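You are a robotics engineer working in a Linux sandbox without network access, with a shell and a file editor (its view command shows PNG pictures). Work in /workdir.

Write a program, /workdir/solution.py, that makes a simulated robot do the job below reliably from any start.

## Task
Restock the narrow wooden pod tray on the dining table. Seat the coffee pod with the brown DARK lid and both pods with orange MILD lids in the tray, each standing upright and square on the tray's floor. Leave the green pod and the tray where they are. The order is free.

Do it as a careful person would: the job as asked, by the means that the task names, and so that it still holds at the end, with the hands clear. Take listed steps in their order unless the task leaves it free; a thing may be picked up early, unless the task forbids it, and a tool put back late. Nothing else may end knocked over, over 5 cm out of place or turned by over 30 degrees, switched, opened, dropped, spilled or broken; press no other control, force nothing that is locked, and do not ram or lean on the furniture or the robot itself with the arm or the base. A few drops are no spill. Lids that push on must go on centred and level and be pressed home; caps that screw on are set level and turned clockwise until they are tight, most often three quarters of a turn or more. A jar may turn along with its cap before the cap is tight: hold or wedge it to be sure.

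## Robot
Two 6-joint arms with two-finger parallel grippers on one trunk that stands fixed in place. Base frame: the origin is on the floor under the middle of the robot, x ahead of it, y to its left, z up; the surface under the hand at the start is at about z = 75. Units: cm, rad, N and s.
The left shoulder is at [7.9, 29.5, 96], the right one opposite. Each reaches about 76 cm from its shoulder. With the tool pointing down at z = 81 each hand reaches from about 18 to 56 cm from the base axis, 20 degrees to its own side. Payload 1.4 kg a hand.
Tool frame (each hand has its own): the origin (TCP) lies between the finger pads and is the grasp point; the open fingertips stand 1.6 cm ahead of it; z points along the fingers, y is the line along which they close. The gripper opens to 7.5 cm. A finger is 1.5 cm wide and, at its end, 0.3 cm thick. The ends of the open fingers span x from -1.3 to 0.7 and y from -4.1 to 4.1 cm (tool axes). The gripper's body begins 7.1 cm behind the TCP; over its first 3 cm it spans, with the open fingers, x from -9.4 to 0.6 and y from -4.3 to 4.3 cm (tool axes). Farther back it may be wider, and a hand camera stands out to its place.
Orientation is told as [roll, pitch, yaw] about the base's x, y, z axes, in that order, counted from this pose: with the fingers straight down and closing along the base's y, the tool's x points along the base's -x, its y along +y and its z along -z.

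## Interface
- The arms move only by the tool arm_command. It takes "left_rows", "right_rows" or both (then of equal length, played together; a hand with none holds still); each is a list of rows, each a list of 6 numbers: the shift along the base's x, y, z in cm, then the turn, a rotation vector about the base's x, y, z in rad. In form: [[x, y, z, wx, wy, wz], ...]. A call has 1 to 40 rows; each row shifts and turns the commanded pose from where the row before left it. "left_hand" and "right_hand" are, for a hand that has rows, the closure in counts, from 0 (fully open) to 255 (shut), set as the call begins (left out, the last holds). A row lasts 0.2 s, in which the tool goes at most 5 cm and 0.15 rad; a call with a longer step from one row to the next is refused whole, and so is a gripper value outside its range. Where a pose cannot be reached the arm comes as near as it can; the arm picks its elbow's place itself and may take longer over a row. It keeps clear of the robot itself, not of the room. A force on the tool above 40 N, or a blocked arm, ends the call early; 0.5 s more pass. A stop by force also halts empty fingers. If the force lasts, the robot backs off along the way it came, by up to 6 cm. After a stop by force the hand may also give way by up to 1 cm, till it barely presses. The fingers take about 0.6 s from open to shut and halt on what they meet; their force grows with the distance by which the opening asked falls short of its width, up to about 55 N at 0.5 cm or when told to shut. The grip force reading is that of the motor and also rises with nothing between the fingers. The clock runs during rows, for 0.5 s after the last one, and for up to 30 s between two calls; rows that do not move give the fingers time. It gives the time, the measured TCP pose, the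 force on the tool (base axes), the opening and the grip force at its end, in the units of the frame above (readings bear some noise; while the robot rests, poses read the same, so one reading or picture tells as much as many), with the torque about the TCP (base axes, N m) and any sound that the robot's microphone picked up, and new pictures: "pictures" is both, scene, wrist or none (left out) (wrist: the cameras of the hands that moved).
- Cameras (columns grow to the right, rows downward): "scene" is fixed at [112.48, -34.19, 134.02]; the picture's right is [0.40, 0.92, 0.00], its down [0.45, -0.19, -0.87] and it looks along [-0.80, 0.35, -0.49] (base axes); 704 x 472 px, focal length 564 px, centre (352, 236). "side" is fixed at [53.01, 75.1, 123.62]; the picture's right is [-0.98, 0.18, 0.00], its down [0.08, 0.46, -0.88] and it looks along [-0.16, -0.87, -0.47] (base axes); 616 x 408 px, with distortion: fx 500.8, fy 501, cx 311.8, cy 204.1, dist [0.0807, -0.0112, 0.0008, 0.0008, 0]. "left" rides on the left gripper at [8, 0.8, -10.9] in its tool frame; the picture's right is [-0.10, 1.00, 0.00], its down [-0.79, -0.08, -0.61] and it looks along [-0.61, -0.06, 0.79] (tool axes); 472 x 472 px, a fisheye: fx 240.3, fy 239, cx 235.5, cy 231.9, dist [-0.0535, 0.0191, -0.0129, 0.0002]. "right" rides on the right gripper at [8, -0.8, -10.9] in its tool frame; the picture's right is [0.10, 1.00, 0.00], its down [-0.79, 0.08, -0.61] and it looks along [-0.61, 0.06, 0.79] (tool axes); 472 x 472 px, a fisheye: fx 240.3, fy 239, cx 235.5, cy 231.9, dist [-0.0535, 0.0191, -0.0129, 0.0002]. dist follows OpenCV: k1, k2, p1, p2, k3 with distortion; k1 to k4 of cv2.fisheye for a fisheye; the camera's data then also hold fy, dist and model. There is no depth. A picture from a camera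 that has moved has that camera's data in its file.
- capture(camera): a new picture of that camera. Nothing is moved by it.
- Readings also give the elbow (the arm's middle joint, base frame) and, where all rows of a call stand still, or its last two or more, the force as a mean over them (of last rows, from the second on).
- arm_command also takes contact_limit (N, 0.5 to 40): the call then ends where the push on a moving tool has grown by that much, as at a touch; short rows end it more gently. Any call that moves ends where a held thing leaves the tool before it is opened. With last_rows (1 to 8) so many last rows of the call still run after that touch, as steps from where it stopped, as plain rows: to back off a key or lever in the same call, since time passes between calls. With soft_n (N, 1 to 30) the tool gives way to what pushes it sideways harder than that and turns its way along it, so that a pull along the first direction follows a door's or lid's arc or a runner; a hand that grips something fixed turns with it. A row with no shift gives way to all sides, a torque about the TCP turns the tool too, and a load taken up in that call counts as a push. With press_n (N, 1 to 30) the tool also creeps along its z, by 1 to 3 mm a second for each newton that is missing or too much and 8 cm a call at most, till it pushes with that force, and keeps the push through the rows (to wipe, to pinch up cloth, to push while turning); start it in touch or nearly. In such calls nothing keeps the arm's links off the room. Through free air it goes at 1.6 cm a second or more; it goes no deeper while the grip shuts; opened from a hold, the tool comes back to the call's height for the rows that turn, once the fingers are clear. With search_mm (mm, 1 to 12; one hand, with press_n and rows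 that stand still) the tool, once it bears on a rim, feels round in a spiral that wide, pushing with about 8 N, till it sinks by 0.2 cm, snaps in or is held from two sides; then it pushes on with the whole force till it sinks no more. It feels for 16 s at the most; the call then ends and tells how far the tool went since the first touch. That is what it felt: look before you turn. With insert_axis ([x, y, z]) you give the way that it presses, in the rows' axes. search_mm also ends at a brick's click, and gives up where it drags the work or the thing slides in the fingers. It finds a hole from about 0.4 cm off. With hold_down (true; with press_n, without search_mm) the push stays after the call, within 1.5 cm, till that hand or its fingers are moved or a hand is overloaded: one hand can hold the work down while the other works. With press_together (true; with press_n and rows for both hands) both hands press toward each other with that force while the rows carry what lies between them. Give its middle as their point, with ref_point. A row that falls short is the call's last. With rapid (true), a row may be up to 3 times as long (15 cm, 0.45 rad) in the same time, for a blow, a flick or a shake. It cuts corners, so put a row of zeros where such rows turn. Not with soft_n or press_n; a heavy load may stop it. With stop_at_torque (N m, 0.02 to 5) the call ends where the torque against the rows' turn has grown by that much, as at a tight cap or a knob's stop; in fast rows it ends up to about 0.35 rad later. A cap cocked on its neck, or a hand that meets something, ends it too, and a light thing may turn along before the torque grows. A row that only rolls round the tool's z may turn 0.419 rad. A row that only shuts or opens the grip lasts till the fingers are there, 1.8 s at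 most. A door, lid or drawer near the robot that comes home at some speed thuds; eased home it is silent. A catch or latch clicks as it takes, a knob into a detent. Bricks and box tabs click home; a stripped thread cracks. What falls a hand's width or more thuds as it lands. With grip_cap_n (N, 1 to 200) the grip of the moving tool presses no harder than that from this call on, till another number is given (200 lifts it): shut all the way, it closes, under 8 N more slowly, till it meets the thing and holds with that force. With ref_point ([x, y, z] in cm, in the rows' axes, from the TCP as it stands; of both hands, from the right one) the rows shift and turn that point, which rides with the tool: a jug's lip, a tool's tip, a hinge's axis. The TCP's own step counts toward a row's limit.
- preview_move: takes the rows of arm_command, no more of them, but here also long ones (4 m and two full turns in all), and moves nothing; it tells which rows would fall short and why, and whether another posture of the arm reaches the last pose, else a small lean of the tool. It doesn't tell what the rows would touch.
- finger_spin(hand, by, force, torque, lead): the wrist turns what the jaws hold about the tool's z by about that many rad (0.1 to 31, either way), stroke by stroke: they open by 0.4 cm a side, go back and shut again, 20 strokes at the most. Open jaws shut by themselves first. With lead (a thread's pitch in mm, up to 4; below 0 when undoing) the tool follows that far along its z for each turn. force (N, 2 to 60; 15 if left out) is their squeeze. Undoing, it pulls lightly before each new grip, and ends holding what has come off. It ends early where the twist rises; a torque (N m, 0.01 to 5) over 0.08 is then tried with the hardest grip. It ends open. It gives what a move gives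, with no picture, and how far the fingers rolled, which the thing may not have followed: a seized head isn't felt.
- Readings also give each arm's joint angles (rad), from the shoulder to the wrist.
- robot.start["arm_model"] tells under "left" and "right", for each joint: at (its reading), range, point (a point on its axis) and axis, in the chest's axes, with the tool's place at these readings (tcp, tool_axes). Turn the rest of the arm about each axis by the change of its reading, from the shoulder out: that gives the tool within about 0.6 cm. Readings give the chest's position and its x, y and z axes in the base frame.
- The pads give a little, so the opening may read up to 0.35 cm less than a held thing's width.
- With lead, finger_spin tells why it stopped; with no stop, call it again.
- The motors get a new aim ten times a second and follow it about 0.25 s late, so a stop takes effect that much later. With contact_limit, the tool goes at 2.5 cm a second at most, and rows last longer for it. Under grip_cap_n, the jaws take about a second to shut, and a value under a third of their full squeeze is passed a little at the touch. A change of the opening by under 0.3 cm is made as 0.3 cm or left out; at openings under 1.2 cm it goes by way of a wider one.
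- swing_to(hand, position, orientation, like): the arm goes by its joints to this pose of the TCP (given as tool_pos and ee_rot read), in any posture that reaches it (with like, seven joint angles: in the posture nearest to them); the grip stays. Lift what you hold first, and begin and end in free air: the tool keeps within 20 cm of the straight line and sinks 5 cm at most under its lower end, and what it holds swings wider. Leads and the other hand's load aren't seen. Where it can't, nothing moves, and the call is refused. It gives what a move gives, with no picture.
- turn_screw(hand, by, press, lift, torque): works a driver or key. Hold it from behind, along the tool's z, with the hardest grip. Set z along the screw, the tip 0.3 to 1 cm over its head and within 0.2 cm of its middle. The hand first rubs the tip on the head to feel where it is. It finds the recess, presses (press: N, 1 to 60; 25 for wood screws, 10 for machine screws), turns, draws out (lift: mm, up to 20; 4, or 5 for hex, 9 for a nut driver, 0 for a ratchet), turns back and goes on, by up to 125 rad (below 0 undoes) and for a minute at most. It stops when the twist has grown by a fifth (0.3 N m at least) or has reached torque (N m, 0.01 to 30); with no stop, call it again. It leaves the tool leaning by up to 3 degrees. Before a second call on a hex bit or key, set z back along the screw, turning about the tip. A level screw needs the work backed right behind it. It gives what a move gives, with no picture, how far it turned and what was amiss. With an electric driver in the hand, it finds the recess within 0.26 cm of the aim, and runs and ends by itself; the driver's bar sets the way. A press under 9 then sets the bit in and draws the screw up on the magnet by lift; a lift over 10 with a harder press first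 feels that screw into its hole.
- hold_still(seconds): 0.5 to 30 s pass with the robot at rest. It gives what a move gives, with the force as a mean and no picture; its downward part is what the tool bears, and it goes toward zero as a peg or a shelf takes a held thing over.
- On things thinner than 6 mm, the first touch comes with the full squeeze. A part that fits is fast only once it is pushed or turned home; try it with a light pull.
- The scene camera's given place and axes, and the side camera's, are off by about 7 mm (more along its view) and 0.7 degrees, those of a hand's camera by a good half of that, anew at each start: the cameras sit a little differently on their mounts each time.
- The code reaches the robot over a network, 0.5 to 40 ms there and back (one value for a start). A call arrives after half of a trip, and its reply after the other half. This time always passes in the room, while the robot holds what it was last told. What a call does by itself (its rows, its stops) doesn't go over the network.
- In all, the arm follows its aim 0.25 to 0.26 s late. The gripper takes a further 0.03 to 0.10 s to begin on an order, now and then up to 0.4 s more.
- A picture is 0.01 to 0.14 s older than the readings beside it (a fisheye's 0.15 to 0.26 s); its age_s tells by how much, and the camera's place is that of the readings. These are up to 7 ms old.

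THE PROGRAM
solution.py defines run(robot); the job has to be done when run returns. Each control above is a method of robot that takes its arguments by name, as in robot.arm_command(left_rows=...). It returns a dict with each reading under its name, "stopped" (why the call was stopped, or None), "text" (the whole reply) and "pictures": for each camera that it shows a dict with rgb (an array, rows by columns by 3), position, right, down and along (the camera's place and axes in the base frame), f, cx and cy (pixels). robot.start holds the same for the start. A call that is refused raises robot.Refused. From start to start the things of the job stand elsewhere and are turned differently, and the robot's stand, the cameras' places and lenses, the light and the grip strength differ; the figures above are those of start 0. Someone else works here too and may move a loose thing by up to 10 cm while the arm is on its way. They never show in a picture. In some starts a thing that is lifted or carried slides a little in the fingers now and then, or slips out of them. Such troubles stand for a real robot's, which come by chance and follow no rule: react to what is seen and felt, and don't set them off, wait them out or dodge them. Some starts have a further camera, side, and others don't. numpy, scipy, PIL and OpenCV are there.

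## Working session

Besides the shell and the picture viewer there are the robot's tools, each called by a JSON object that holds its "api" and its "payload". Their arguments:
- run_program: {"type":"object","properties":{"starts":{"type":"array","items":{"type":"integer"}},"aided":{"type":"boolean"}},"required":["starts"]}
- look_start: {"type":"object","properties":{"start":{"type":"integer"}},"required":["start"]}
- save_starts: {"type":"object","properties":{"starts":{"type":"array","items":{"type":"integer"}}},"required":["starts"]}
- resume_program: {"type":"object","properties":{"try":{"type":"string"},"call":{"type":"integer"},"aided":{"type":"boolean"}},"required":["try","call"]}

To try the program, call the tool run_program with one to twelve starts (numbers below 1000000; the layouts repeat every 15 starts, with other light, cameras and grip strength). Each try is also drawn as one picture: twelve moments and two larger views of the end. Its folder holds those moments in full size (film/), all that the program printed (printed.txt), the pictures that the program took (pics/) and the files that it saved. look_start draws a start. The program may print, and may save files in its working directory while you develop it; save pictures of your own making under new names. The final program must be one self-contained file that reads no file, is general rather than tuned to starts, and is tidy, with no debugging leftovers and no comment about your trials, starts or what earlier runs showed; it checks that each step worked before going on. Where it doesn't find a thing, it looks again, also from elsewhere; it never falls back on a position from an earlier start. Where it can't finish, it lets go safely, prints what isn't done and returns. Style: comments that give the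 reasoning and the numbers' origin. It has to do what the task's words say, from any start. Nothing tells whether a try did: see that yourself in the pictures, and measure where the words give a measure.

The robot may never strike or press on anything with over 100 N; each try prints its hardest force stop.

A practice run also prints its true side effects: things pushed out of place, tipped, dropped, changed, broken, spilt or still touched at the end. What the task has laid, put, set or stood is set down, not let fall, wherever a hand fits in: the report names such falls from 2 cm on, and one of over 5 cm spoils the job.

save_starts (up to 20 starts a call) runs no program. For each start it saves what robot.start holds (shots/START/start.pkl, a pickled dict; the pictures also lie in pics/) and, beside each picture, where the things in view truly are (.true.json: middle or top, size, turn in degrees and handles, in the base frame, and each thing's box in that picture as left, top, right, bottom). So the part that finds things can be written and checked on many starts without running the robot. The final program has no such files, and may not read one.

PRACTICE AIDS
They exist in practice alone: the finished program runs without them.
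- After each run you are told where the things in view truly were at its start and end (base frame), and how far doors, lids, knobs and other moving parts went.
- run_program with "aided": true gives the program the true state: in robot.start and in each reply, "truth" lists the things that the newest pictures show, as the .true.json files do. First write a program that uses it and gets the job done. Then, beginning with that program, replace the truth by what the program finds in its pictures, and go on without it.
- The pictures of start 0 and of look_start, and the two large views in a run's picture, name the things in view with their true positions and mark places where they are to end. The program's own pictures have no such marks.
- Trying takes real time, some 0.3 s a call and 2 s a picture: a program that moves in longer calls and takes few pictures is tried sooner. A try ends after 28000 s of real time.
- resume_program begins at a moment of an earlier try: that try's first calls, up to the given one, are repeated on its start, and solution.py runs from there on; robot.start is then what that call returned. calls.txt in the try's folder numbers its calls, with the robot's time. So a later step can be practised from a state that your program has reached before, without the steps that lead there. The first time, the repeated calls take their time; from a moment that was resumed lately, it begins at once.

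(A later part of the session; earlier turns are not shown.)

```bash
cd /workdir; cat dev/parts/10_head.py dev/parts/20_view.py dev/parts/30_things.py
```

```text
"""Seat the DARK pod and both MILD pods upright in the narrow wooden tray.

All cameras together give a map of the tray and the pods. A small planner picks
the hand, the lean of the tool and the place in the tray. Each grip and each
set-down is then steered by the hand's own camera, because the arm's readings
can be a centimetre and several degrees off. Lengths are in cm, angles in rad.
"""
import itertools
from collections import namedtuple

import cv2
import numpy as np
from scipy.spatial.transform import Rotation

# ---------------------------------------------------------------- the things

TABLE_Z = 75.0                        # given; each view refines it for itself
POD_HEIGHT, POD_RADIUS = 4.6, 2.3     # a pod is a tapered cup with a foil lid
LID_RADIUS = 2.25                     # the coloured part, within a pale rim
NECK_RADIUS, FOOT_RADIUS = 2.15, 1.7  # the cup under its rim and at its foot
TRAY_SIZE = np.array([24.0, 7.5, 2.0])
TRAY_WALL, TRAY_FLOOR = 0.7, 0.5      # so it is 22.6 x 6.1 inside
TRAY_CORNER = 1.0                     # radii, measured in pictures: of its corners,
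TRAY_FOOT, TRAY_RIM = 0.6, 0.25       # and of its wall's lower and upper edge
# Nothing beyond this patch of table is within either arm's reach.
WORK_X, WORK_Y = (16.0, 82.0), (-56.0, 56.0)

UP = np.array([0.0, 0.0, 1.0])
TOOL_DOWN = np.diag([-1.0, 1.0, -1.0])   # the tool's axes at zero roll, pitch, yaw
SIDE = {"left": 1, "right": -1}
WANTED = {"warm": 3, "green": 1}         # DARK and MILD lids are both "warm": all three go in


class Setback(Exception):
    """A step did not work out; the job goes on from a fresh look."""


def turn(vector):
    return Rotation.from_rotvec(vector).as_matrix()


def unit(vectors):
    return vectors / (np.linalg.norm(vectors, axis=-1, keepdims=True) + 1e-12)


def ramp(values, low, high):
    """A soft threshold: 0 up to low, 1 from high on."""
    return np.clip((values - low) / (high - low), 0, 1)


def circle(radius, z, angles):
    return np.stack([radius * np.cos(angles), radius * np.sin(angles), np.full(np.shape(angles), z)], -1)


def apart(a, b):
    """The distance between two points, seen from above."""
    return float(np.hypot(a[0] - b[0], a[1] - b[1]))


# ------------------------------------------------------------------ pictures

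class View:
    """One picture: its camera, its colour maps, and a correction of its pose.

    The correction (fix) is a tilt about the base's x and y around a pivot, and
    a lift. It makes the table lie level at TABLE_Z. For a hand's camera the
    pivot is the TCP, so what is measured near the fingers holds for the arm's
    readings, however far off these are.
    """

    def __init__(self, picture, hand=None):
        self.lens = picture
        self.expected = np.zeros(3)
        if hand is None:
            self.origin = np.array(picture["position"], float)
            self.axes = np.array([picture[k] for k in ("right", "down", "along")], float).T
            self.pivot = self.origin
            self.doubt = np.array([0.012, 0.012, 0.7])      # given: 0.7 degrees, 7 mm
        else:
            self.origin = hand.position + hand.axes @ hand.camera_origin
            self.axes = hand.axes @ hand.camera_axes
            self.pivot = hand.position
            self.doubt = np.array([0.05, 0.05, 0.6])        # given: 2 to 6 degrees, some mm
        self.limit = 3.5 * self.doubt
        if hand is not None and hand.fix is not None:
            # Most of an arm's error stays with it from one posture to the next.
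            self.expected, self.doubt = hand.fix * [0.7, 0.7, 1], np.array([0.035, 0.035, 0.3])
        self.fix = self.expected
        self.map_colours(picture["rgb"])
        self.fingers = np.zeros_like(self.hidden)
        for finger in hand.finger_corners() if hand is not None else []:
            self.hide(finger, self.fingers)
        self.hidden = np.maximum(self.hidden, self.fingers)

    def corrected(self, origin, axes, fix=None):
        """The true pose of something that rides with the camera and is read to be here."""
        fix = self.fix if fix is None else fix
        tilt = turn([fix[0], fix[1], 0.0])
        return self.pivot + tilt @ (origin - self.pivot) + fix[2] * UP, tilt @ axes

    def camera(self, fix=None):
        return self.corrected(self.origin, self.axes, fix)

    def eye(self):
        return self.camera()[0]

    def plausible(self):
        return bool((np.abs(self.fix) < self.limit).all())

    def project(self, points, fix=None):
        origin, axes = self.camera(fix)
        x, y, z = np.moveaxis((points - origin) @ axes, -1, 0)
        lens, k = self.lens, self.lens.get("dist")
        if lens.get("model") == "fisheye":
            off = np.hypot(x, y) + 1e-9
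            angle = np.arctan2(off, z)
            seen = np.minimum(angle, 1.35)      # the polynomial folds back far outside the picture
            gain = (seen * np.polyval([k[3], k[2], k[1], k[0], 1], seen ** 2) + angle - seen) / off
            x, y = x * gain, y * gain
        else:
            x, y = x / np.maximum(z, 1e-3), y / np.maximum(z, 1e-3)
            if k is not None:
                r2 = np.minimum(x * x + y * y, 1.5)
                gain = np.polyval([k[4], k[1], k[0], 1], r2)
                x, y = (x * gain + 2 * k[2] * x * y + k[3] * (r2 + 2 * x * x),
                        y * gain + 2 * k[3] * x * y + k[2] * (r2 + 2 * y * y))
        return np.stack([lens["cx"] + lens["f"] * x, lens["cy"] + lens.get("fy", lens["f"]) * y], -1)

    def scale(self, point):
        """Pixels per cm at this point."""
        return self.lens["f"] / np.linalg.norm(point - self.eye(), axis=-1)

    @staticmethod
    def sample(image, pixels, outside=0.0):
        """The image's values at these pixels, which come in an array of any shape."""
        flat = np.clip(pixels.reshape(-1, 2), -9, 9999).astype(np.float32)
        rows = np.pad(flat, ((0, -len(flat) % 256), (0, 0))).reshape(-1, 256, 2)
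        values = cv2.remap(image, rows, None, cv2.INTER_LINEAR, borderValue=(outside,) * 3)
        return values.reshape(-1, *image.shape[2:])[:len(flat)].reshape(pixels.shape[:-1] + image.shape[2:])

    def table_white(self, rgb):
        """The marble's colour in this picture, to take out exposure and cast."""
        x, y = np.meshgrid(np.arange(32.0, 80.0), np.arange(-45.0, 45.0))
        colours = self.sample(rgb, self.project(np.stack([x, y, x * 0 + TABLE_Z], -1))).reshape(-1, 3)
        colours = colours[colours.min(1) > 10]
        if len(colours) < 100:
            colours = rgb.reshape(-1, 3) + 1
        colours = colours[colours.min(1) > 0.6 * np.percentile(colours.min(1), 85)]
        unclipped = colours[colours.max(1) < 250]
        tints = unclipped if len(unclipped) > 20 else colours
        return np.median(tints / tints.mean(1, keepdims=True), 0) * np.median(colours.mean(1))

    def map_colours(self, rgb):
        """How much each pixel looks like a warm lid, the green lid, wood or table.

        (R - G) / (R - B) hardly changes under shadow or white glare. It is 0.33
        to 0.46 on the wood, 0.3 on a cup and 0.5 to 0.7 on orange and brown
        lids. Where the red channel clips, both drop, the more the paler they get.
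        """
        raw = cv2.GaussianBlur(rgb.astype(np.float32), (0, 0), 0.7)
        self.colour = (raw / self.table_white(raw)).astype(np.float32)
        r, g, b = np.moveaxis(self.colour, -1, 0)
        strength = (r - b) / (r + 0.1)
        hue = (r - g) / np.maximum(r - b, 1e-3)
        clipped = ramp(raw[..., 0], 244, 252) * np.interp(strength, [0.1, 0.2, 0.35, 0.7], [0, 0.2, 0.2, 0.06])
        # Clipped marble turns greenish when balanced, so green must show in the raw colours too.
        green = np.minimum((g - r) / (g + 0.1), (raw[..., 1] - raw[..., 0]) / (raw[..., 1] + 20) + 0.03)
        light = self.colour.mean(-1)
        self.maps = {
            "warm": ramp(hue + clipped, 0.45, 0.50) * ramp(strength, 0.04, 0.11),
            "green": ramp(green, 0.04, 0.10) * ramp(g - b, -0.04, 0.0),
            "wood": (1 - ramp(hue + np.minimum(clipped, 0.07), 0.45, 0.50)) * ramp(strength, 0.22, 0.40),
            "table": ramp(light, 0.38, 0.48) * (1 - ramp(strength, 0.15, 0.25)),
            "finger": (1 - ramp(light, 0.40, 0.60)) * (1 - ramp(strength, 0.20, 0.35)),
        }
        # The robot is black and grey; what lies behind it is unknown.
        self.hidden = ((light < 0.33) & (np.abs(strength) < 0.16) & (green < 0.08)).astype(np.float32)

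    def hide(self, points, mask=None):
        """Mark what lies behind the convex body with these corners as unknown."""
        mask = self.hidden if mask is None else mask
        hull = cv2.convexHull(np.clip(self.project(points), -2000, 2000).round().astype(np.int32))
        cv2.fillConvexPoly(mask, hull, 1.0)
        cv2.polylines(mask, [hull], True, 1.0, 2)

    def sharpness(self, points):
        """Pixels per cm of table at these points, the foreshortened way."""
        return -unit(points - self.eye())[..., 2] * self.scale(points)

    def tells(self, points):
        """Which of these points on the table are seen steeply and closely enough to tell."""
        rays = unit(points - self.eye())
        return (rays[..., 2] < -0.14) & (self.sharpness(points) > 1.0) & (rays @ self.camera()[1][:, 2] > 0.3)

    def find_edges(self, pixels, normals, reach, colour, plain, hidden):
        """Along each outward normal, find where this colour ends, within reach pixels.

        The colour map tells which edge is meant; at the points marked plain, any
        clear edge will do. The steepest change next to it tells where it is, to
        a fraction of a pixel. Gives the offsets, which of them are edges, and
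        which could be seen.
        """
        half = int(np.ceil(2 * reach))
        steps = np.arange(-half - 6, half + 7) * 0.5
        line = pixels[:, None] + normals[:, None] * steps[:, None]

        def band(values, first, last):
            return np.mean([values[:, 6 + k:7 + 2 * half + k] for k in range(first, last + 1)], 0)

        likeness, rgb = self.sample(self.maps[colour], line), self.sample(self.colour, line)
        blocked = band(self.sample(hidden, line, 1.0), -2, 6) > 0.25
        change = band(rgb, 1, 2) - band(rgb, -2, -1)
        # The tray's shadow begins at its foot, so there only a change of tint counts.
        slope = np.abs(change[..., 0] - change[..., 2]) if colour == "wood" else np.linalg.norm(change, axis=-1)
        contrast = np.linalg.norm(band(rgb, 2, 5) - band(rgb, -5, -2), axis=-1)
        drop = np.where(np.reshape(plain, (-1, 1)), slope / (slope + 0.07),
                        band(likeness, -6, -2) - band(likeness, 2, 6)) * ~blocked
        offsets = steps[6:-6]
        best = np.argmax(drop - 0.25 * np.abs(offsets) / reach, 1)
        weight = slope ** 4 * (np.abs(offsets - offsets[best, None]) <= 2) + 1e-12
        rows = np.arange(len(best))
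        found = (drop[rows, best] > 0.4) & (contrast[rows, best] > 0.09)
        return (weight * offsets).sum(1) / weight.sum(1), found, found | ~blocked[:, half]


# --------------------------------------------------- things and their outlines

FREE = 10.0     # a doubt so wide that it holds nothing back


class Thing:
    """A body of known shape at origin and axes, to be fitted to a picture.

    doubt says how far it may be from there (x, y, z and turns about them; 0
    is fixed). outline(eye) gives, in its own frame, points on its outline as
    seen from the eye, the outline's direction there, points inside it, and
    which of them are plain edges that no colour map shows.
    """

    def __init__(self, origin, axes, doubt):
        self.origin, self.axes, self.doubt = np.array(origin, float), axes, np.array(doubt, float)
        self.weight = 0.0       # how much its sighting counts in the map
        # For each point of the outline, after a fit:
        self.on_edge = self.in_sight = np.zeros(1, bool)

    def support(self):
        """The share of its outline in sight that lies on an edge."""
        return self.on_edge.sum() / max(self.in_sight.sum(), 1)

    def world(self, points):
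        return self.origin + points @ self.axes.T

    def local(self, points):
        return (points - self.origin) @ self.axes


class Pod(Thing):
    """Its origin is the middle of its lid, and its z points out of the lid."""

    def __init__(self, origin, colour, axes=np.eye(3), doubt=(FREE, FREE, 0.1, 0, 0, 0)):
        super().__init__(origin, axes, doubt)
        self.colour = colour

    def outline(self, eye):
        angles = np.linspace(0, 2 * np.pi, 40, endpoint=False)
        return circle(LID_RADIUS, 0, angles), circle(1, 0, angles + np.pi / 2), np.zeros((40, 3)), False

    def corners(self, margin=0.0):
        angles = np.linspace(0, 2 * np.pi, 16, endpoint=False)
        return self.world(np.vstack([circle(POD_RADIUS + margin, margin, angles),
                                     circle(FOOT_RADIUS + margin, -POD_HEIGHT - margin, angles)]))

    def shows_letters(self, view):
        """Lids carry white letters, which lookalike patches of floor or chair lack."""
        angles = np.linspace(0, 2 * np.pi, 30, endpoint=False)
        spots = np.vstack([circle(radius, 0, angles) for radius in (0.3, 0.7, 1.1, 1.5, 1.8)])
        blue = view.sample(view.colour, view.project(self.world(spots)))[:, 2]
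        return np.ptp(np.percentile(blue, [20, 92])) > 0.06 and np.percentile(blue, 92) > 0.25

    def foot(self):
        return self.origin - POD_HEIGHT * self.axes[:, 2]

    def middle(self):
        return self.origin - POD_HEIGHT / 2 * self.axes[:, 2]

    def lean(self):
        return np.arccos(np.clip(self.axes[2, 2], -1, 1))


class WholePod(Pod):
    """A pod fitted by its cup as well: for close views, where the lid may be edge-on."""

    def outline(self, eye):
        taper = (NECK_RADIUS - FOOT_RADIUS) / POD_HEIGHT
        facing = np.arctan2(eye[1], eye[0])
        # The cup's side is seen within this angle of the part that faces the eye.
        half = np.arccos(np.clip((NECK_RADIUS + taper * eye[2]) / np.hypot(eye[0], eye[1]), -1, 1))
        depths = np.linspace(-0.7, 0.4 - POD_HEIGHT, 10)
        parts = []
        for angle in (facing - half, facing + half) if 0.6 < half < 2.6 else ():
            side = circle(NECK_RADIUS + taper * depths, 0, np.full(10, angle)) + depths[:, None] * UP
            parts.append((side, np.tile(unit(side[0] - side[-1]), (10, 1)), depths[:, None] * UP))
        # The outline follows an end's near arc, or its far arc if that end faces the eye.
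        near, far = (middle + np.linspace(-0.8, 0.8, 14) * width
                     for middle, width in ((facing, half), (facing + np.pi, np.pi - half)))
        lid_shows = eye[2] > 0.2 * np.linalg.norm(eye)
        ends = [(FOOT_RADIUS, -POD_HEIGHT, far if eye[2] < -POD_HEIGHT else near)] if half > 0.6 else []
        if not lid_shows:
            ends.append((POD_RADIUS, 0, far if eye[2] > 0 else near))
        for radius, z, angles in ends:
            parts.append((circle(radius, z, angles), circle(1, 0, angles + np.pi / 2),
                          np.tile(-POD_HEIGHT / 2 * UP, (14, 1))))
        plain = sum(len(part[0]) for part in parts)
        if lid_shows:
            parts.append(super().outline(eye)[:3])
        points, along, inside = map(np.vstack, zip(*parts))
        return points, along, inside, np.arange(len(points)) < plain


class Tray(Thing):
    """Its origin is under its middle, on the table, and its x runs along it."""

    colour = "wood"

    def __init__(self, x, y, yaw, doubt=(FREE, FREE, 0, 0, 0, 1)):
        super().__init__([x, y, TABLE_Z], turn(yaw * UP), doubt)

    def outline(self, eye):
        a, b = TRAY_SIZE[:2] / 2 - TRAY_CORNER
        # 30 points along each side, then 16 round each end, its corners included.
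        bends = np.r_[-1.1, -0.8, -0.5, np.zeros(10), 0.5, 0.8, 1.1]
        across = np.r_[[-b] * 3, np.linspace(-b, b, 10), [b] * 3]
        core = np.array([(x, s * b, 0) for s in (1, -1) for x in np.linspace(-a, a, 30)]
                        + [(s * a, s * y, 0) for s in (1, -1) for y in across])
        out = circle(1, 0, np.r_[[np.pi / 2] * 30, [-np.pi / 2] * 30, bends, bends + np.pi])
        points = core + TRAY_CORNER * out
        # A wall that faces the eye ends where the ray grazes its rounded foot, any other at its rim.
        facing = ((eye - points) * out).sum(1)[:, None]
        radius = np.where(facing > 0, TRAY_FOOT, TRAY_RIM)
        centre = points - radius * out + np.where(facing > 0, radius, TRAY_SIZE[2] - radius) * UP
        points = centre + radius * unit((eye[2] - TRAY_SIZE[2] / 2) * out - facing * UP)
        return points, np.cross(UP, out), points - out, False

    def yaw(self):
        return np.arctan2(self.axes[1, 0], self.axes[0, 0])

    def turned_from(self, other):
        """Its yaw less the other's; both ends of a tray are alike."""
        return (self.yaw() - other.yaw() + np.pi / 2) % np.pi - np.pi / 2

    def matches(self, other):
        """Do these agree within the errors of two cameras?"""
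        return apart(self.origin, other.origin) < 4.0 and abs(self.turned_from(other)) < 0.2

    def pinned(self):
        """Did the fit find both long sides and an end?"""
        sides, ends = self.on_edge[:60].reshape(2, -1).sum(1), self.on_edge[60:].reshape(2, -1).sum(1)
        return self.support() > 0.7 and sides.min() >= 6 and sides.sum() >= 20 and ends.max() >= 3

    def holds(self, point, margin=0.0):
        """Is this point over the tray's floor, margin or more from its walls?"""
        return bool((np.abs(self.local(point)[:2]) < TRAY_SIZE[:2] / 2 - TRAY_WALL - margin).all())


def outline_pixels(view, thing):
    """A thing's outline in its own frame and in the picture, its outward normals, its plain points."""
    points, along, inside, plain = thing.outline(thing.local(view.eye()))
    pixels = view.project(thing.world(points))
    normals = unit(view.project(thing.world(points + 0.02 * along)) - pixels)[:, ::-1] * [1, -1]
    normals *= np.sign((normals * (pixels - view.project(thing.world(inside)))).sum(1))[:, None]
    return points, pixels, normals, plain


def fit(view, things, reaches, hidden=None, covariance=None):
    """Move the things, and correct the view, till their outlines lie on edges.

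    There is one round for each reach (cm): look for edges that far from the
    outlines, then solve for the poses that meet them, weighed against the doubts.
    Gives the covariance that is left; an earlier one may be added to the doubts.
    """
    hidden = view.hidden if hidden is None else hidden
    starts = [(thing.origin, thing.axes) for thing in things]
    doubt = np.concatenate([view.doubt] + [thing.doubt for thing in things])
    state = np.concatenate([view.fix - view.expected, np.zeros(6 * len(things))])
    free = np.flatnonzero(doubt)
    prior = np.linalg.inv(np.diag(doubt[free] ** 2) + (0 if covariance is None else covariance))

    def pose(i, state):
        change = state[3 + 6 * i:9 + 6 * i]
        return starts[i][0] + change[:3], turn(change[3:]) @ starts[i][1]

    for reach in reaches:
        matches = []
        for i, thing in enumerate(things):
            points, pixels, normals, plain = outline_pixels(view, thing)
            scale = view.scale(thing.world(points)).mean()
            mask = hidden
            if isinstance(thing, Tray):     # pods cover parts of the tray's outline
                mask = hidden.copy()
                for pod in things:
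                    if isinstance(pod, Pod):
                        view.hide(pod.corners(), mask)
            span = max(2.0, reach * scale)
            offsets, found, thing.in_sight = view.find_edges(pixels, normals, span, thing.colour, plain, mask)
            thing.on_edge = found & (np.abs(offsets) < max(1.2, 0.1 * scale))
            goals = pixels + normals * offsets[:, None]
            matches.append((points[found], normals[found], goals[found], np.full(found.sum(), span / 4)))

        def misfit(state):
            parts = []
            for i, (points, normals, goals, _) in enumerate(matches):
                origin, axes = pose(i, state)
                parts.append(((view.project(origin + points @ axes.T, view.expected + state[:3]) - goals) * normals).sum(1))
            return np.concatenate(parts)

        spread = np.concatenate([match[3] for match in matches])
        error = misfit(state)
        slope = np.stack([(misfit(state + 1e-4 * np.eye(len(state))[k]) - error) / 1e-4 for k in free], 1)
        step = np.zeros(len(free))
        for widen in (3, 1.5, 1, 1):
            # Stray edges (letters, shadows) get little weight. Neighbouring points
            # share their errors, so each counts as good to three times the spread.
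            weight = 1 / (1 + ((error + slope @ step) / (widen * spread)) ** 2) / (3 * spread) ** 2
            normal = slope.T @ (slope * weight[:, None]) + prior
            step = -np.linalg.solve(normal, slope.T @ (weight * error) + prior @ state[free])
        state[free] += step
        view.fix = view.expected + state[:3]
        for i, thing in enumerate(things):
            thing.origin, thing.axes = pose(i, state)
    return np.linalg.inv(normal)


class Tracker:
    """Follows one thing through a hand's views on its way down.

    One view, above all a slanting one, mixes up range, height and tilt. The
    arm's errors change little over a short move, so views from several heights
    sort them out. This is a Kalman filter, with fit() as its update.
    """

    def __init__(self, view, thing, drift, hidden):
        self.thing, self.drift, self.view = thing, np.array(drift), view
        self.covariance = fit(view, [thing], (0.6, 0.4, 0.25, 0.15, 0.15), hidden)

    def update(self, view, hidden):
        view.fix = view.expected = self.view.fix
        view.doubt, self.thing.doubt = np.array([0.008, 0.008, 0.08]), self.drift
        self.covariance = fit(view, [self.thing], (1.4, 1.0, 0.7, 0.4, 0.25, 0.15, 0.15), hidden, self.covariance)
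        self.view = view


def table_grid(step, z):
    x, y = np.meshgrid(np.arange(*WORK_X, step), np.arange(*WORK_Y, step), indexing="ij")
    return np.stack([x, y, np.full(x.shape, z)], -1)


def fit_tray(view, tray):
    """Fit the tray from a rough pose. If that fails, the view is left as it was.

    Its long sides hold it everywhere but lengthwise, so it is slid along them
    to where its whole outline has wood within and none without.
    """
    before = view.fix
    fit(view, [tray], (2.0, 1.5, 1.0, 0.6))
    start, best = tray.origin, (-np.inf, None)
    for shift in np.arange(-9, 9.1, 0.5):
        tray.origin = start + shift * tray.axes[:, 0]
        points, pixels, normals, _ = outline_pixels(view, tray)
        depth = (0.3 * view.scale(tray.world(points)) + 1)[:, None] * normals
        inner, outer = (view.sample(view.maps["wood"], pixels + s * depth) for s in (-1, 1))
        bare = view.sample(view.maps["table"], pixels - depth)
        shown = 1 - view.sample(view.hidden, pixels, 1.0)
        # Only an end can tell; the sides just must not run out over bare table.
        score = (shown * (inner - outer))[60:].sum() - (shown * bare).sum() - 0.1 * abs(shift)
        if score > best[0]:
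            best = (score, tray.origin)
    tray.origin = best[1]
    fit(view, [tray], (0.8, 0.5, 0.3, 0.25, 0.25))
    if tray.pinned() and view.plausible():
        return tray
    view.fix = before
    return None


def find_tray(view):
    """Search the table for a wooden oblong with marble round it, and fit the tray."""
    cell = 0.5
    grid = table_grid(cell, TABLE_Z + TRAY_SIZE[2] / 2)
    pixels = view.project(grid)
    shown = (1 - view.sample(view.hidden, pixels, 1.0)) * view.tells(grid)
    wood, table = (view.sample(view.maps[k], pixels) * shown for k in ("wood", "table"))
    x, y = np.meshgrid(*[np.arange(-32, 33) * cell] * 2, indexing="ij")
    best = (0.0, None)
    for yaw in np.radians(np.arange(0, 180, 5)):
        beyond = np.maximum(np.abs(x * np.cos(yaw) + y * np.sin(yaw)) - TRAY_SIZE[0] / 2,
                            np.abs(y * np.cos(yaw) - x * np.sin(yaw)) - TRAY_SIZE[1] / 2)
        inner, outer = (beyond < 0).astype(np.float32), ((beyond > 0.7) & (beyond < 2.7)).astype(np.float32)
        score = (cv2.filter2D(wood - 0.5 * table, -1, inner / inner.sum(), borderType=cv2.BORDER_CONSTANT)
                 + cv2.filter2D(0.3 * table - wood, -1, outer / outer.sum(), borderType=cv2.BORDER_CONSTANT))
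        if score.max() > best[0]:
            best = (score.max(), (*grid.reshape(-1, 3)[score.argmax(), :2], yaw))
    return fit_tray(view, Tray(*best[1])) if best[0] > 0.35 else None


def find_lids(view, colour, axes, z, doubt):
    """Search the table for lids of this colour, turned by axes, with their middle at z."""
    spots = table_grid(0.5, z).reshape(-1, 3)
    rays = spots - view.eye()
    pixels = view.project(spots)
    # A lid seen at under 8 degrees is too thin to tell.
    keep = ((view.sample(cv2.blur(view.maps[colour], (7, 7)), pixels) > 0.2)
            & (-unit(rays) @ axes[:, 2] > 0.14) & view.tells(spots))
    if not keep.any():
        return []
    spots, pixels = spots[keep], pixels[keep]
    angles = np.linspace(0, 2 * np.pi, 20, endpoint=False)
    rim = view.project(spots[:, None] + circle(LID_RADIUS, 0, angles) @ axes.T) - pixels[:, None]
    scores = 0
    for size in (0.85, 1.0, 1.18):      # an error in the camera's tilt changes the range
        inner, outer = (pixels[:, None] + rim * size * share for share in (0.78, 1.3))
        drop = view.sample(view.maps[colour], inner) - view.sample(view.maps[colour], outer)
        scores = np.maximum(scores, drop.mean(1))
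    pods, before = [], view.fix
    for _ in range(12):
        k = int(np.argmax(scores))
        if scores[k] < 0.3:
            break
        scores[np.linalg.norm(spots - spots[k], axis=1) < 2.5] = 0
        pod = Pod(spots[k], colour, axes, doubt)
        fit(view, [pod], (0.8, 0.5, 0.3, 0.2, 0.2))
        real = view.plausible() and pod.support() > 0.6 and pod.in_sight.mean() > 0.55 and pod.shows_letters(view)
        # Undo this one lid's correction of the view, but keep the lid on its ray.
        (eye, fitted), view.fix = view.camera(), before
        ray = view.camera()[1] @ fitted.T @ (pod.origin - eye)
        pod.origin = view.eye() + ray * (z - view.eye()[2]) / min(ray[2], -1e-3)
        if real and all(apart(pod.origin, other.origin) > 3 for other in pods):
            pods.append(pod)
    return pods
```

```bash
cd /workdir; cat dev/parts/35_scene.py dev/parts/40_hand.py
```

```text
# -------------------------------------------------------------------- the map

class Scene:
    """The tray (or None) and the pods: as one view shows them, or as a map of several."""

    def __init__(self, tray, pods, view=None):
        self.tray, self.pods, self.view = tray, pods, view

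    def coloured(self, colour):
        return [pod for pod in self.pods if pod.colour == colour]

    def seated(self):
        return [pod for pod in self.coloured("warm")
                if self.tray is not None and self.tray.holds(pod.origin) and pod.lean() < 0.1]

    def loose(self):
        return [pod for pod in self.coloured("warm") if pod not in self.seated()]

    def nearest(self, pod, within):
        """This scene's pod that stands for that one, or None."""
        near = [other for other in self.coloured(pod.colour) if apart(other.middle(), pod.middle()) < within]
        return min(near, key=lambda other: apart(other.middle(), pod.middle()), default=None)

    def rules_out(self, pod, origin):
        """Has this view a better sight of that place than the pod had, and no such lid there?"""
        view = self.view
        if view is None or not view.tells(origin) or view.sharpness(origin) ** 2 < pod.weight:
            return False
        angles = np.linspace(0, 2 * np.pi, 24, endpoint=False)
        pixels = view.project(origin + np.vstack([circle(radius, 0, angles) for radius in (0.7, 1.5, 2.3)]))
        return (view.sample(view.hidden, pixels, 1.0).mean() < 0.1
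                and view.sample(view.maps[pod.colour], pixels).mean() < 0.05)


def look(view, known=None):
    """What one picture shows. known is the map so far, if there is one."""
    def standing():
        return [pod for colour in WANTED
                for pod in find_lids(view, colour, np.eye(3), TABLE_Z + POD_HEIGHT, (FREE, FREE, 0.3, 0, 0, 0))]

    # A pod before the tray's wall would pass for its end, so pods are blanked out first.
    pods, hidden = standing(), view.hidden.copy()
    for pod in pods + (known.pods if known is not None else []):
        view.hide(pod.corners(0.2))
    tray = None
    if known is not None and known.tray is not None:
        tray = fit_tray(view, Tray(*known.tray.origin[:2], known.tray.yaw()))
    tray = tray or find_tray(view)
    view.hidden = hidden
    if tray is not None:
        pods = standing()       # again, now that the tray has levelled the view
    for pod in pods:
        if tray is not None and tray.holds(pod.origin):
            ray = pod.origin - view.eye()
            pod.origin = pod.origin + ray * TRAY_FLOOR / ray[2]
        pod.doubt[2] = 0.1
    things = pods + ([tray] if tray is not None else [])
    if things:
        fit(view, things, (0.6, 0.4, 0.25, 0.2, 0.2))
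    for thing in things:
        thing.weight = view.sharpness(thing.origin) ** 2
    return Scene(tray, pods, view)


def merge(scenes, wanted):
    """One map from several scenes, with at most the wanted number of pods of each colour.

    Each camera is off by a centimetre or two as a whole, so the scenes are first
    laid over one another by their trays.
    """
    trays = [scene.tray for scene in scenes if scene.tray is not None]
    tray, frames = None, {}
    if trays:
        best = max(trays, key=lambda a: sum(b.weight for b in trays if a.matches(b)))
        group = [other for other in trays if best.matches(other)]
        poses = [(*other.origin[:2], best.yaw() + other.turned_from(best)) for other in group]
        tray = Tray(*np.average(poses, axis=0, weights=[other.weight for other in group]))
        tray.weight = best.weight
        frames = {other: Tray(*pose) for other, pose in zip(group, poses)}

    def laid_over(scene, point, back=False):
        if scene.tray not in frames:
            return point
        source, target = (tray, frames[scene.tray]) if back else (frames[scene.tray], tray)
        return target.world(source.local(point))

    sightings = [(pod, laid_over(scene, pod.origin)) for scene in scenes for pod in scene.pods]
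    groups = []
    for pod, origin in sorted(sightings, key=lambda sighting: -sighting[0].weight):
        # Two pods cannot be nearer than their width, so nearer sightings are of one pod.
        group = next((g for g in groups if apart(g[0][1], origin) < 1.7 * POD_RADIUS), None)
        if group is None:
            groups.append([(pod, origin)])
        elif group[0][0].colour == pod.colour:
            group.append((pod, origin))
    pods = []
    for group in sorted(groups, key=lambda g: -sum(pod.weight for pod, _ in g)):
        best = group[0][0]
        pod = Pod(np.average([origin for _, origin in group], axis=0, weights=[p.weight for p, _ in group]),
                  best.colour, best.axes)
        pod.weight = best.weight
        if not any(scene.rules_out(pod, laid_over(scene, pod.origin, back=True)) for scene in scenes):
            pods.append(pod)
    return Scene(tray, [pod for colour, count in wanted.items()
                        for pod in [pod for pod in pods if pod.colour == colour][:count]])

# ------------------------------------------------------------------ the hands

OPEN_WIDTH = 7.5
RELEASE_WIDTH = 6.2     # frees the rim by 0.8 cm a side, and stays clear of the next pod
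GRIP_FORCE = 10         # N: ample for a pod of some grams, and easy on its thin cup
# The lid's middle in the tool's frame. The rim then bears on the middle of the
# pads, and the fingertips stay 0.9 cm above the tray's wall.
GRIP = np.array([-0.35, 0.0, -0.6])
# With the TCP here, a held pod passes 5 cm above the others. A stretched arm dips
# by up to 2.7 cm where its elbow turns back.
CLEAR_Z = 89.5
PARK = (33.0, 38.0, 98.0, -0.3, 0.2)    # x, y, z, yaw, tilt: aside, with a view of the table

# One finger's outline as the hand's camera sees it, in the tool's frame with y
# counted from the finger's inner face: up the inner edge, over the tip, and
# down the outer edge. The tip is given; the slopes are measured in pictures.
FINGER_EDGE = np.array([[-3.1, 0, -2.0], [-0.8, 0, 1.6], [0.55, 0, 1.6], [0.55, 0.28, 1.6], [0.55, 0.95, -1.5]])
FINGER_BASE = np.array([[0.6, 2.2, -5.5], [0.6, 0, -7.0], [-7.0, 0, -5.5], [-7.0, 2.2, -5.5]])


class Fingers(Thing):
    """Both fingers, in a frame that has the tool's axes and the camera as its origin."""

    colour = "finger"

    def __init__(self, hand):
        # Given: the camera sits about 4 mm and 0.4 degrees off on its mount.
        super().__init__(hand.position + hand.axes @ hand.camera_origin, hand.axes, [0.4] * 3 + [0.007] * 3)
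        self.edges = [(FINGER_EDGE + [0, hand.width / 2, 0]) * [1, s, 1] - hand.camera_origin for s in (1, -1)]

    def outline(self, eye):
        points, along, inside = [], [], []
        for edge in self.edges:
            for a, b, count in zip(edge, edge[1:], (12, 5, 3, 14)):
                points += list(a + (b - a) * ((np.arange(count) + 0.5) / count)[:, None])
                along += [unit(b - a)] * count
                inside += [(edge[0] + edge[2] + edge[-1]) / 3] * count
        return np.array(points), np.array(along), np.array(inside), False


def tool_axes(yaw, tilt):
    """The tool heads along yaw, with its fingers leaning ahead by tilt and its jaws level."""
    return Rotation.from_euler("ZY", np.stack([yaw, np.negative(tilt)], -1)).as_matrix() @ TOOL_DOWN


def heading(yaw):
    return circle(1.0, 0.0, yaw)


class Hand:
    """One arm's readings and moves, and the pod that it holds.

    Rows shift the commanded pose, which the tool trails by up to a centimetre.
    Each move is counted from the measured pose, so the next one takes up what
    the last one left.
    """

    def __init__(self, robot, name):
        self.robot, self.name = robot, name
        self.read(robot.start)
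        picture = robot.start["pictures"][name]
        self.camera_origin = (np.array(picture["position"]) - self.position) @ self.axes
        self.camera_axes = self.axes.T @ np.array([picture[k] for k in ("right", "down", "along")]).T
        self.calibrated = self.parked = False
        self.fix = None         # the correction of its view at the last grip
        self.load = None        # the held pod, in the tool's frame
        self.calibrate(picture)

    def read(self, reply):
        self.position = np.array(reply[self.name + "_tool_pos"], float)
        self.axes = Rotation.from_euler("xyz", reply[self.name + "_ee_rot"]).as_matrix() @ TOOL_DOWN
        self.width = reply[self.name + "_gripper_width"]
        self.yaw = np.arctan2(-self.axes[0, 1], self.axes[1, 1])
        self.tilt = np.arctan2(self.axes[:, 2] @ heading(self.yaw), -self.axes[2, 2])

    def finger_corners(self):
        corners = np.vstack([FINGER_EDGE, FINGER_BASE]) + [0, self.width / 2, 0]
        return [self.position + (corners * [1, s, 1]) @ self.axes.T for s in (1, -1)]

    def calibrate(self, picture):
        """Find where the camera truly sits on the hand, from how it sees the fingers."""
        view = View(picture, self)
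        view.fix = view.expected = view.doubt = np.zeros(3)
        fingers = Fingers(self)
        fit(view, [fingers], (1.2, 0.8, 0.5, 0.3, 0.15, 0.15), np.zeros_like(view.hidden))
        if fingers.support() > 0.7:
            self.camera_origin = self.camera_origin + fingers.local(view.origin)
            self.camera_axes = fingers.axes.T @ view.axes
            self.calibrated = True

    def view(self):
        """A new picture from this hand's camera."""
        picture = self.robot.capture(camera=self.name)["pictures"][self.name]
        if not self.calibrated and self.load is None:
            self.calibrate(picture)
        return View(picture, self)

    def command(self, rows, **options):
        # A last still row lets the tool settle before the next picture.
        rows = [[float(value) for value in row] for row in rows] + [[0.0] * 6]
        reply = self.robot.arm_command(**{self.name + "_rows": rows}, **options)
        self.read(reply)
        self.parked = False
        if reply["stopped"]:
            raise Setback(f"the {self.name} arm was stopped ({reply['stopped']})")

    def go(self, position, yaw, tilt, step):
        """Move straight there, step cm a row. The yaw runs the way that the wrist's range allows."""
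        shift = position - self.position
        count = int(max(np.linalg.norm(shift) / step, np.hypot(yaw - self.yaw, tilt - self.tilt) / 0.11)) + 1
        count = min(count, 38)
        axes = tool_axes(np.linspace(self.yaw, yaw, count + 1), np.linspace(self.tilt, tilt, count + 1))
        turns = Rotation.from_matrix(axes[1:] @ axes[:-1].transpose(0, 2, 1)).as_rotvec()
        # The jaws' own small slant is taken out along the way.
        turns += np.clip(Rotation.from_matrix(axes[0] @ self.axes.T).as_rotvec() / count, -0.04, 0.04)
        self.command([(*shift / count, *row) for row in turns])

    def shift(self, by, step):
        count = int(np.linalg.norm(by) / step) + 1
        self.command([(*by / count, 0, 0, 0)] * count)

    def clear_z(self):
        """CLEAR_Z, as this arm reads it."""
        return CLEAR_Z - (0.0 if self.fix is None else self.fix[2])

    def rise(self):
        """Go straight up till the hand, and what it holds, clear every pod."""
        for _ in range(2):
            if self.position[2] < self.clear_z() - 1.2:
                # Friction keeps back about 1.5 cm.
                self.shift((self.clear_z() - self.position[2] + 1.5) * UP, 2.0)

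    def set_opening(self, width):
        self.command([(0,) * 6] * 2, **{self.name + "_hand": round(255 * (1 - width / OPEN_WIDTH))},
                     grip_cap_n=GRIP_FORCE)

    def visit(self, x, y, z, yaw, tilt):
        """Go to a pose that is given for the left hand, or to its mirror image."""
        self.rise()
        side = SIDE[self.name]
        self.go(np.array([x, y * side, z]), yaw * side, tilt, 4.0)

    def park(self):
        if not self.parked:
            self.visit(*PARK)
            self.parked = True

    def grips_pod(self):
        """The rim is 4.6 cm wide, and the pads give up to 0.35 cm."""
        return 3.7 < self.width < 5.0

    def held_pod(self, view):
        """Where this view shows the held pod to be, which may have slid in the fingers."""
        if not self.grips_pod():
            raise Setback("the pod slipped out")
        doubt, view.doubt = view.doubt, np.zeros(3)     # it rides with the camera
        position, axes = view.corrected(self.position, self.axes)
        best = None
        # It slides downward, or swings about the jaws' line.
        for drop, swing in itertools.product((0, 0.9, -0.9), (0, 0.35, -0.35)):
            pod = WholePod(position + axes @ self.load.origin - drop * UP, "warm",
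                           turn(swing * axes[:, 1]) @ axes @ self.load.axes, (0.3, 0.3, 0.5, 0.15, 0.15, 0.15))
            fit(view, [pod], (0.8, 0.5, 0.3, 0.2, 0.15), view.fingers)
            if best is None or pod.support() > best.support() + 0.05:
                best = pod
            if best.support() > 0.75:
                break
        view.doubt = doubt
        if best.support() > 0.6:
            self.load = Pod((best.origin - position) @ axes, "warm", axes.T @ best.axes)
        return self.carried(view)

    def carried(self, view):
        """The held pod, by this view's correction as it stands."""
        position, axes = view.corrected(self.position, self.axes)
        return Pod(position + axes @ self.load.origin, "warm", axes @ self.load.axes)
```

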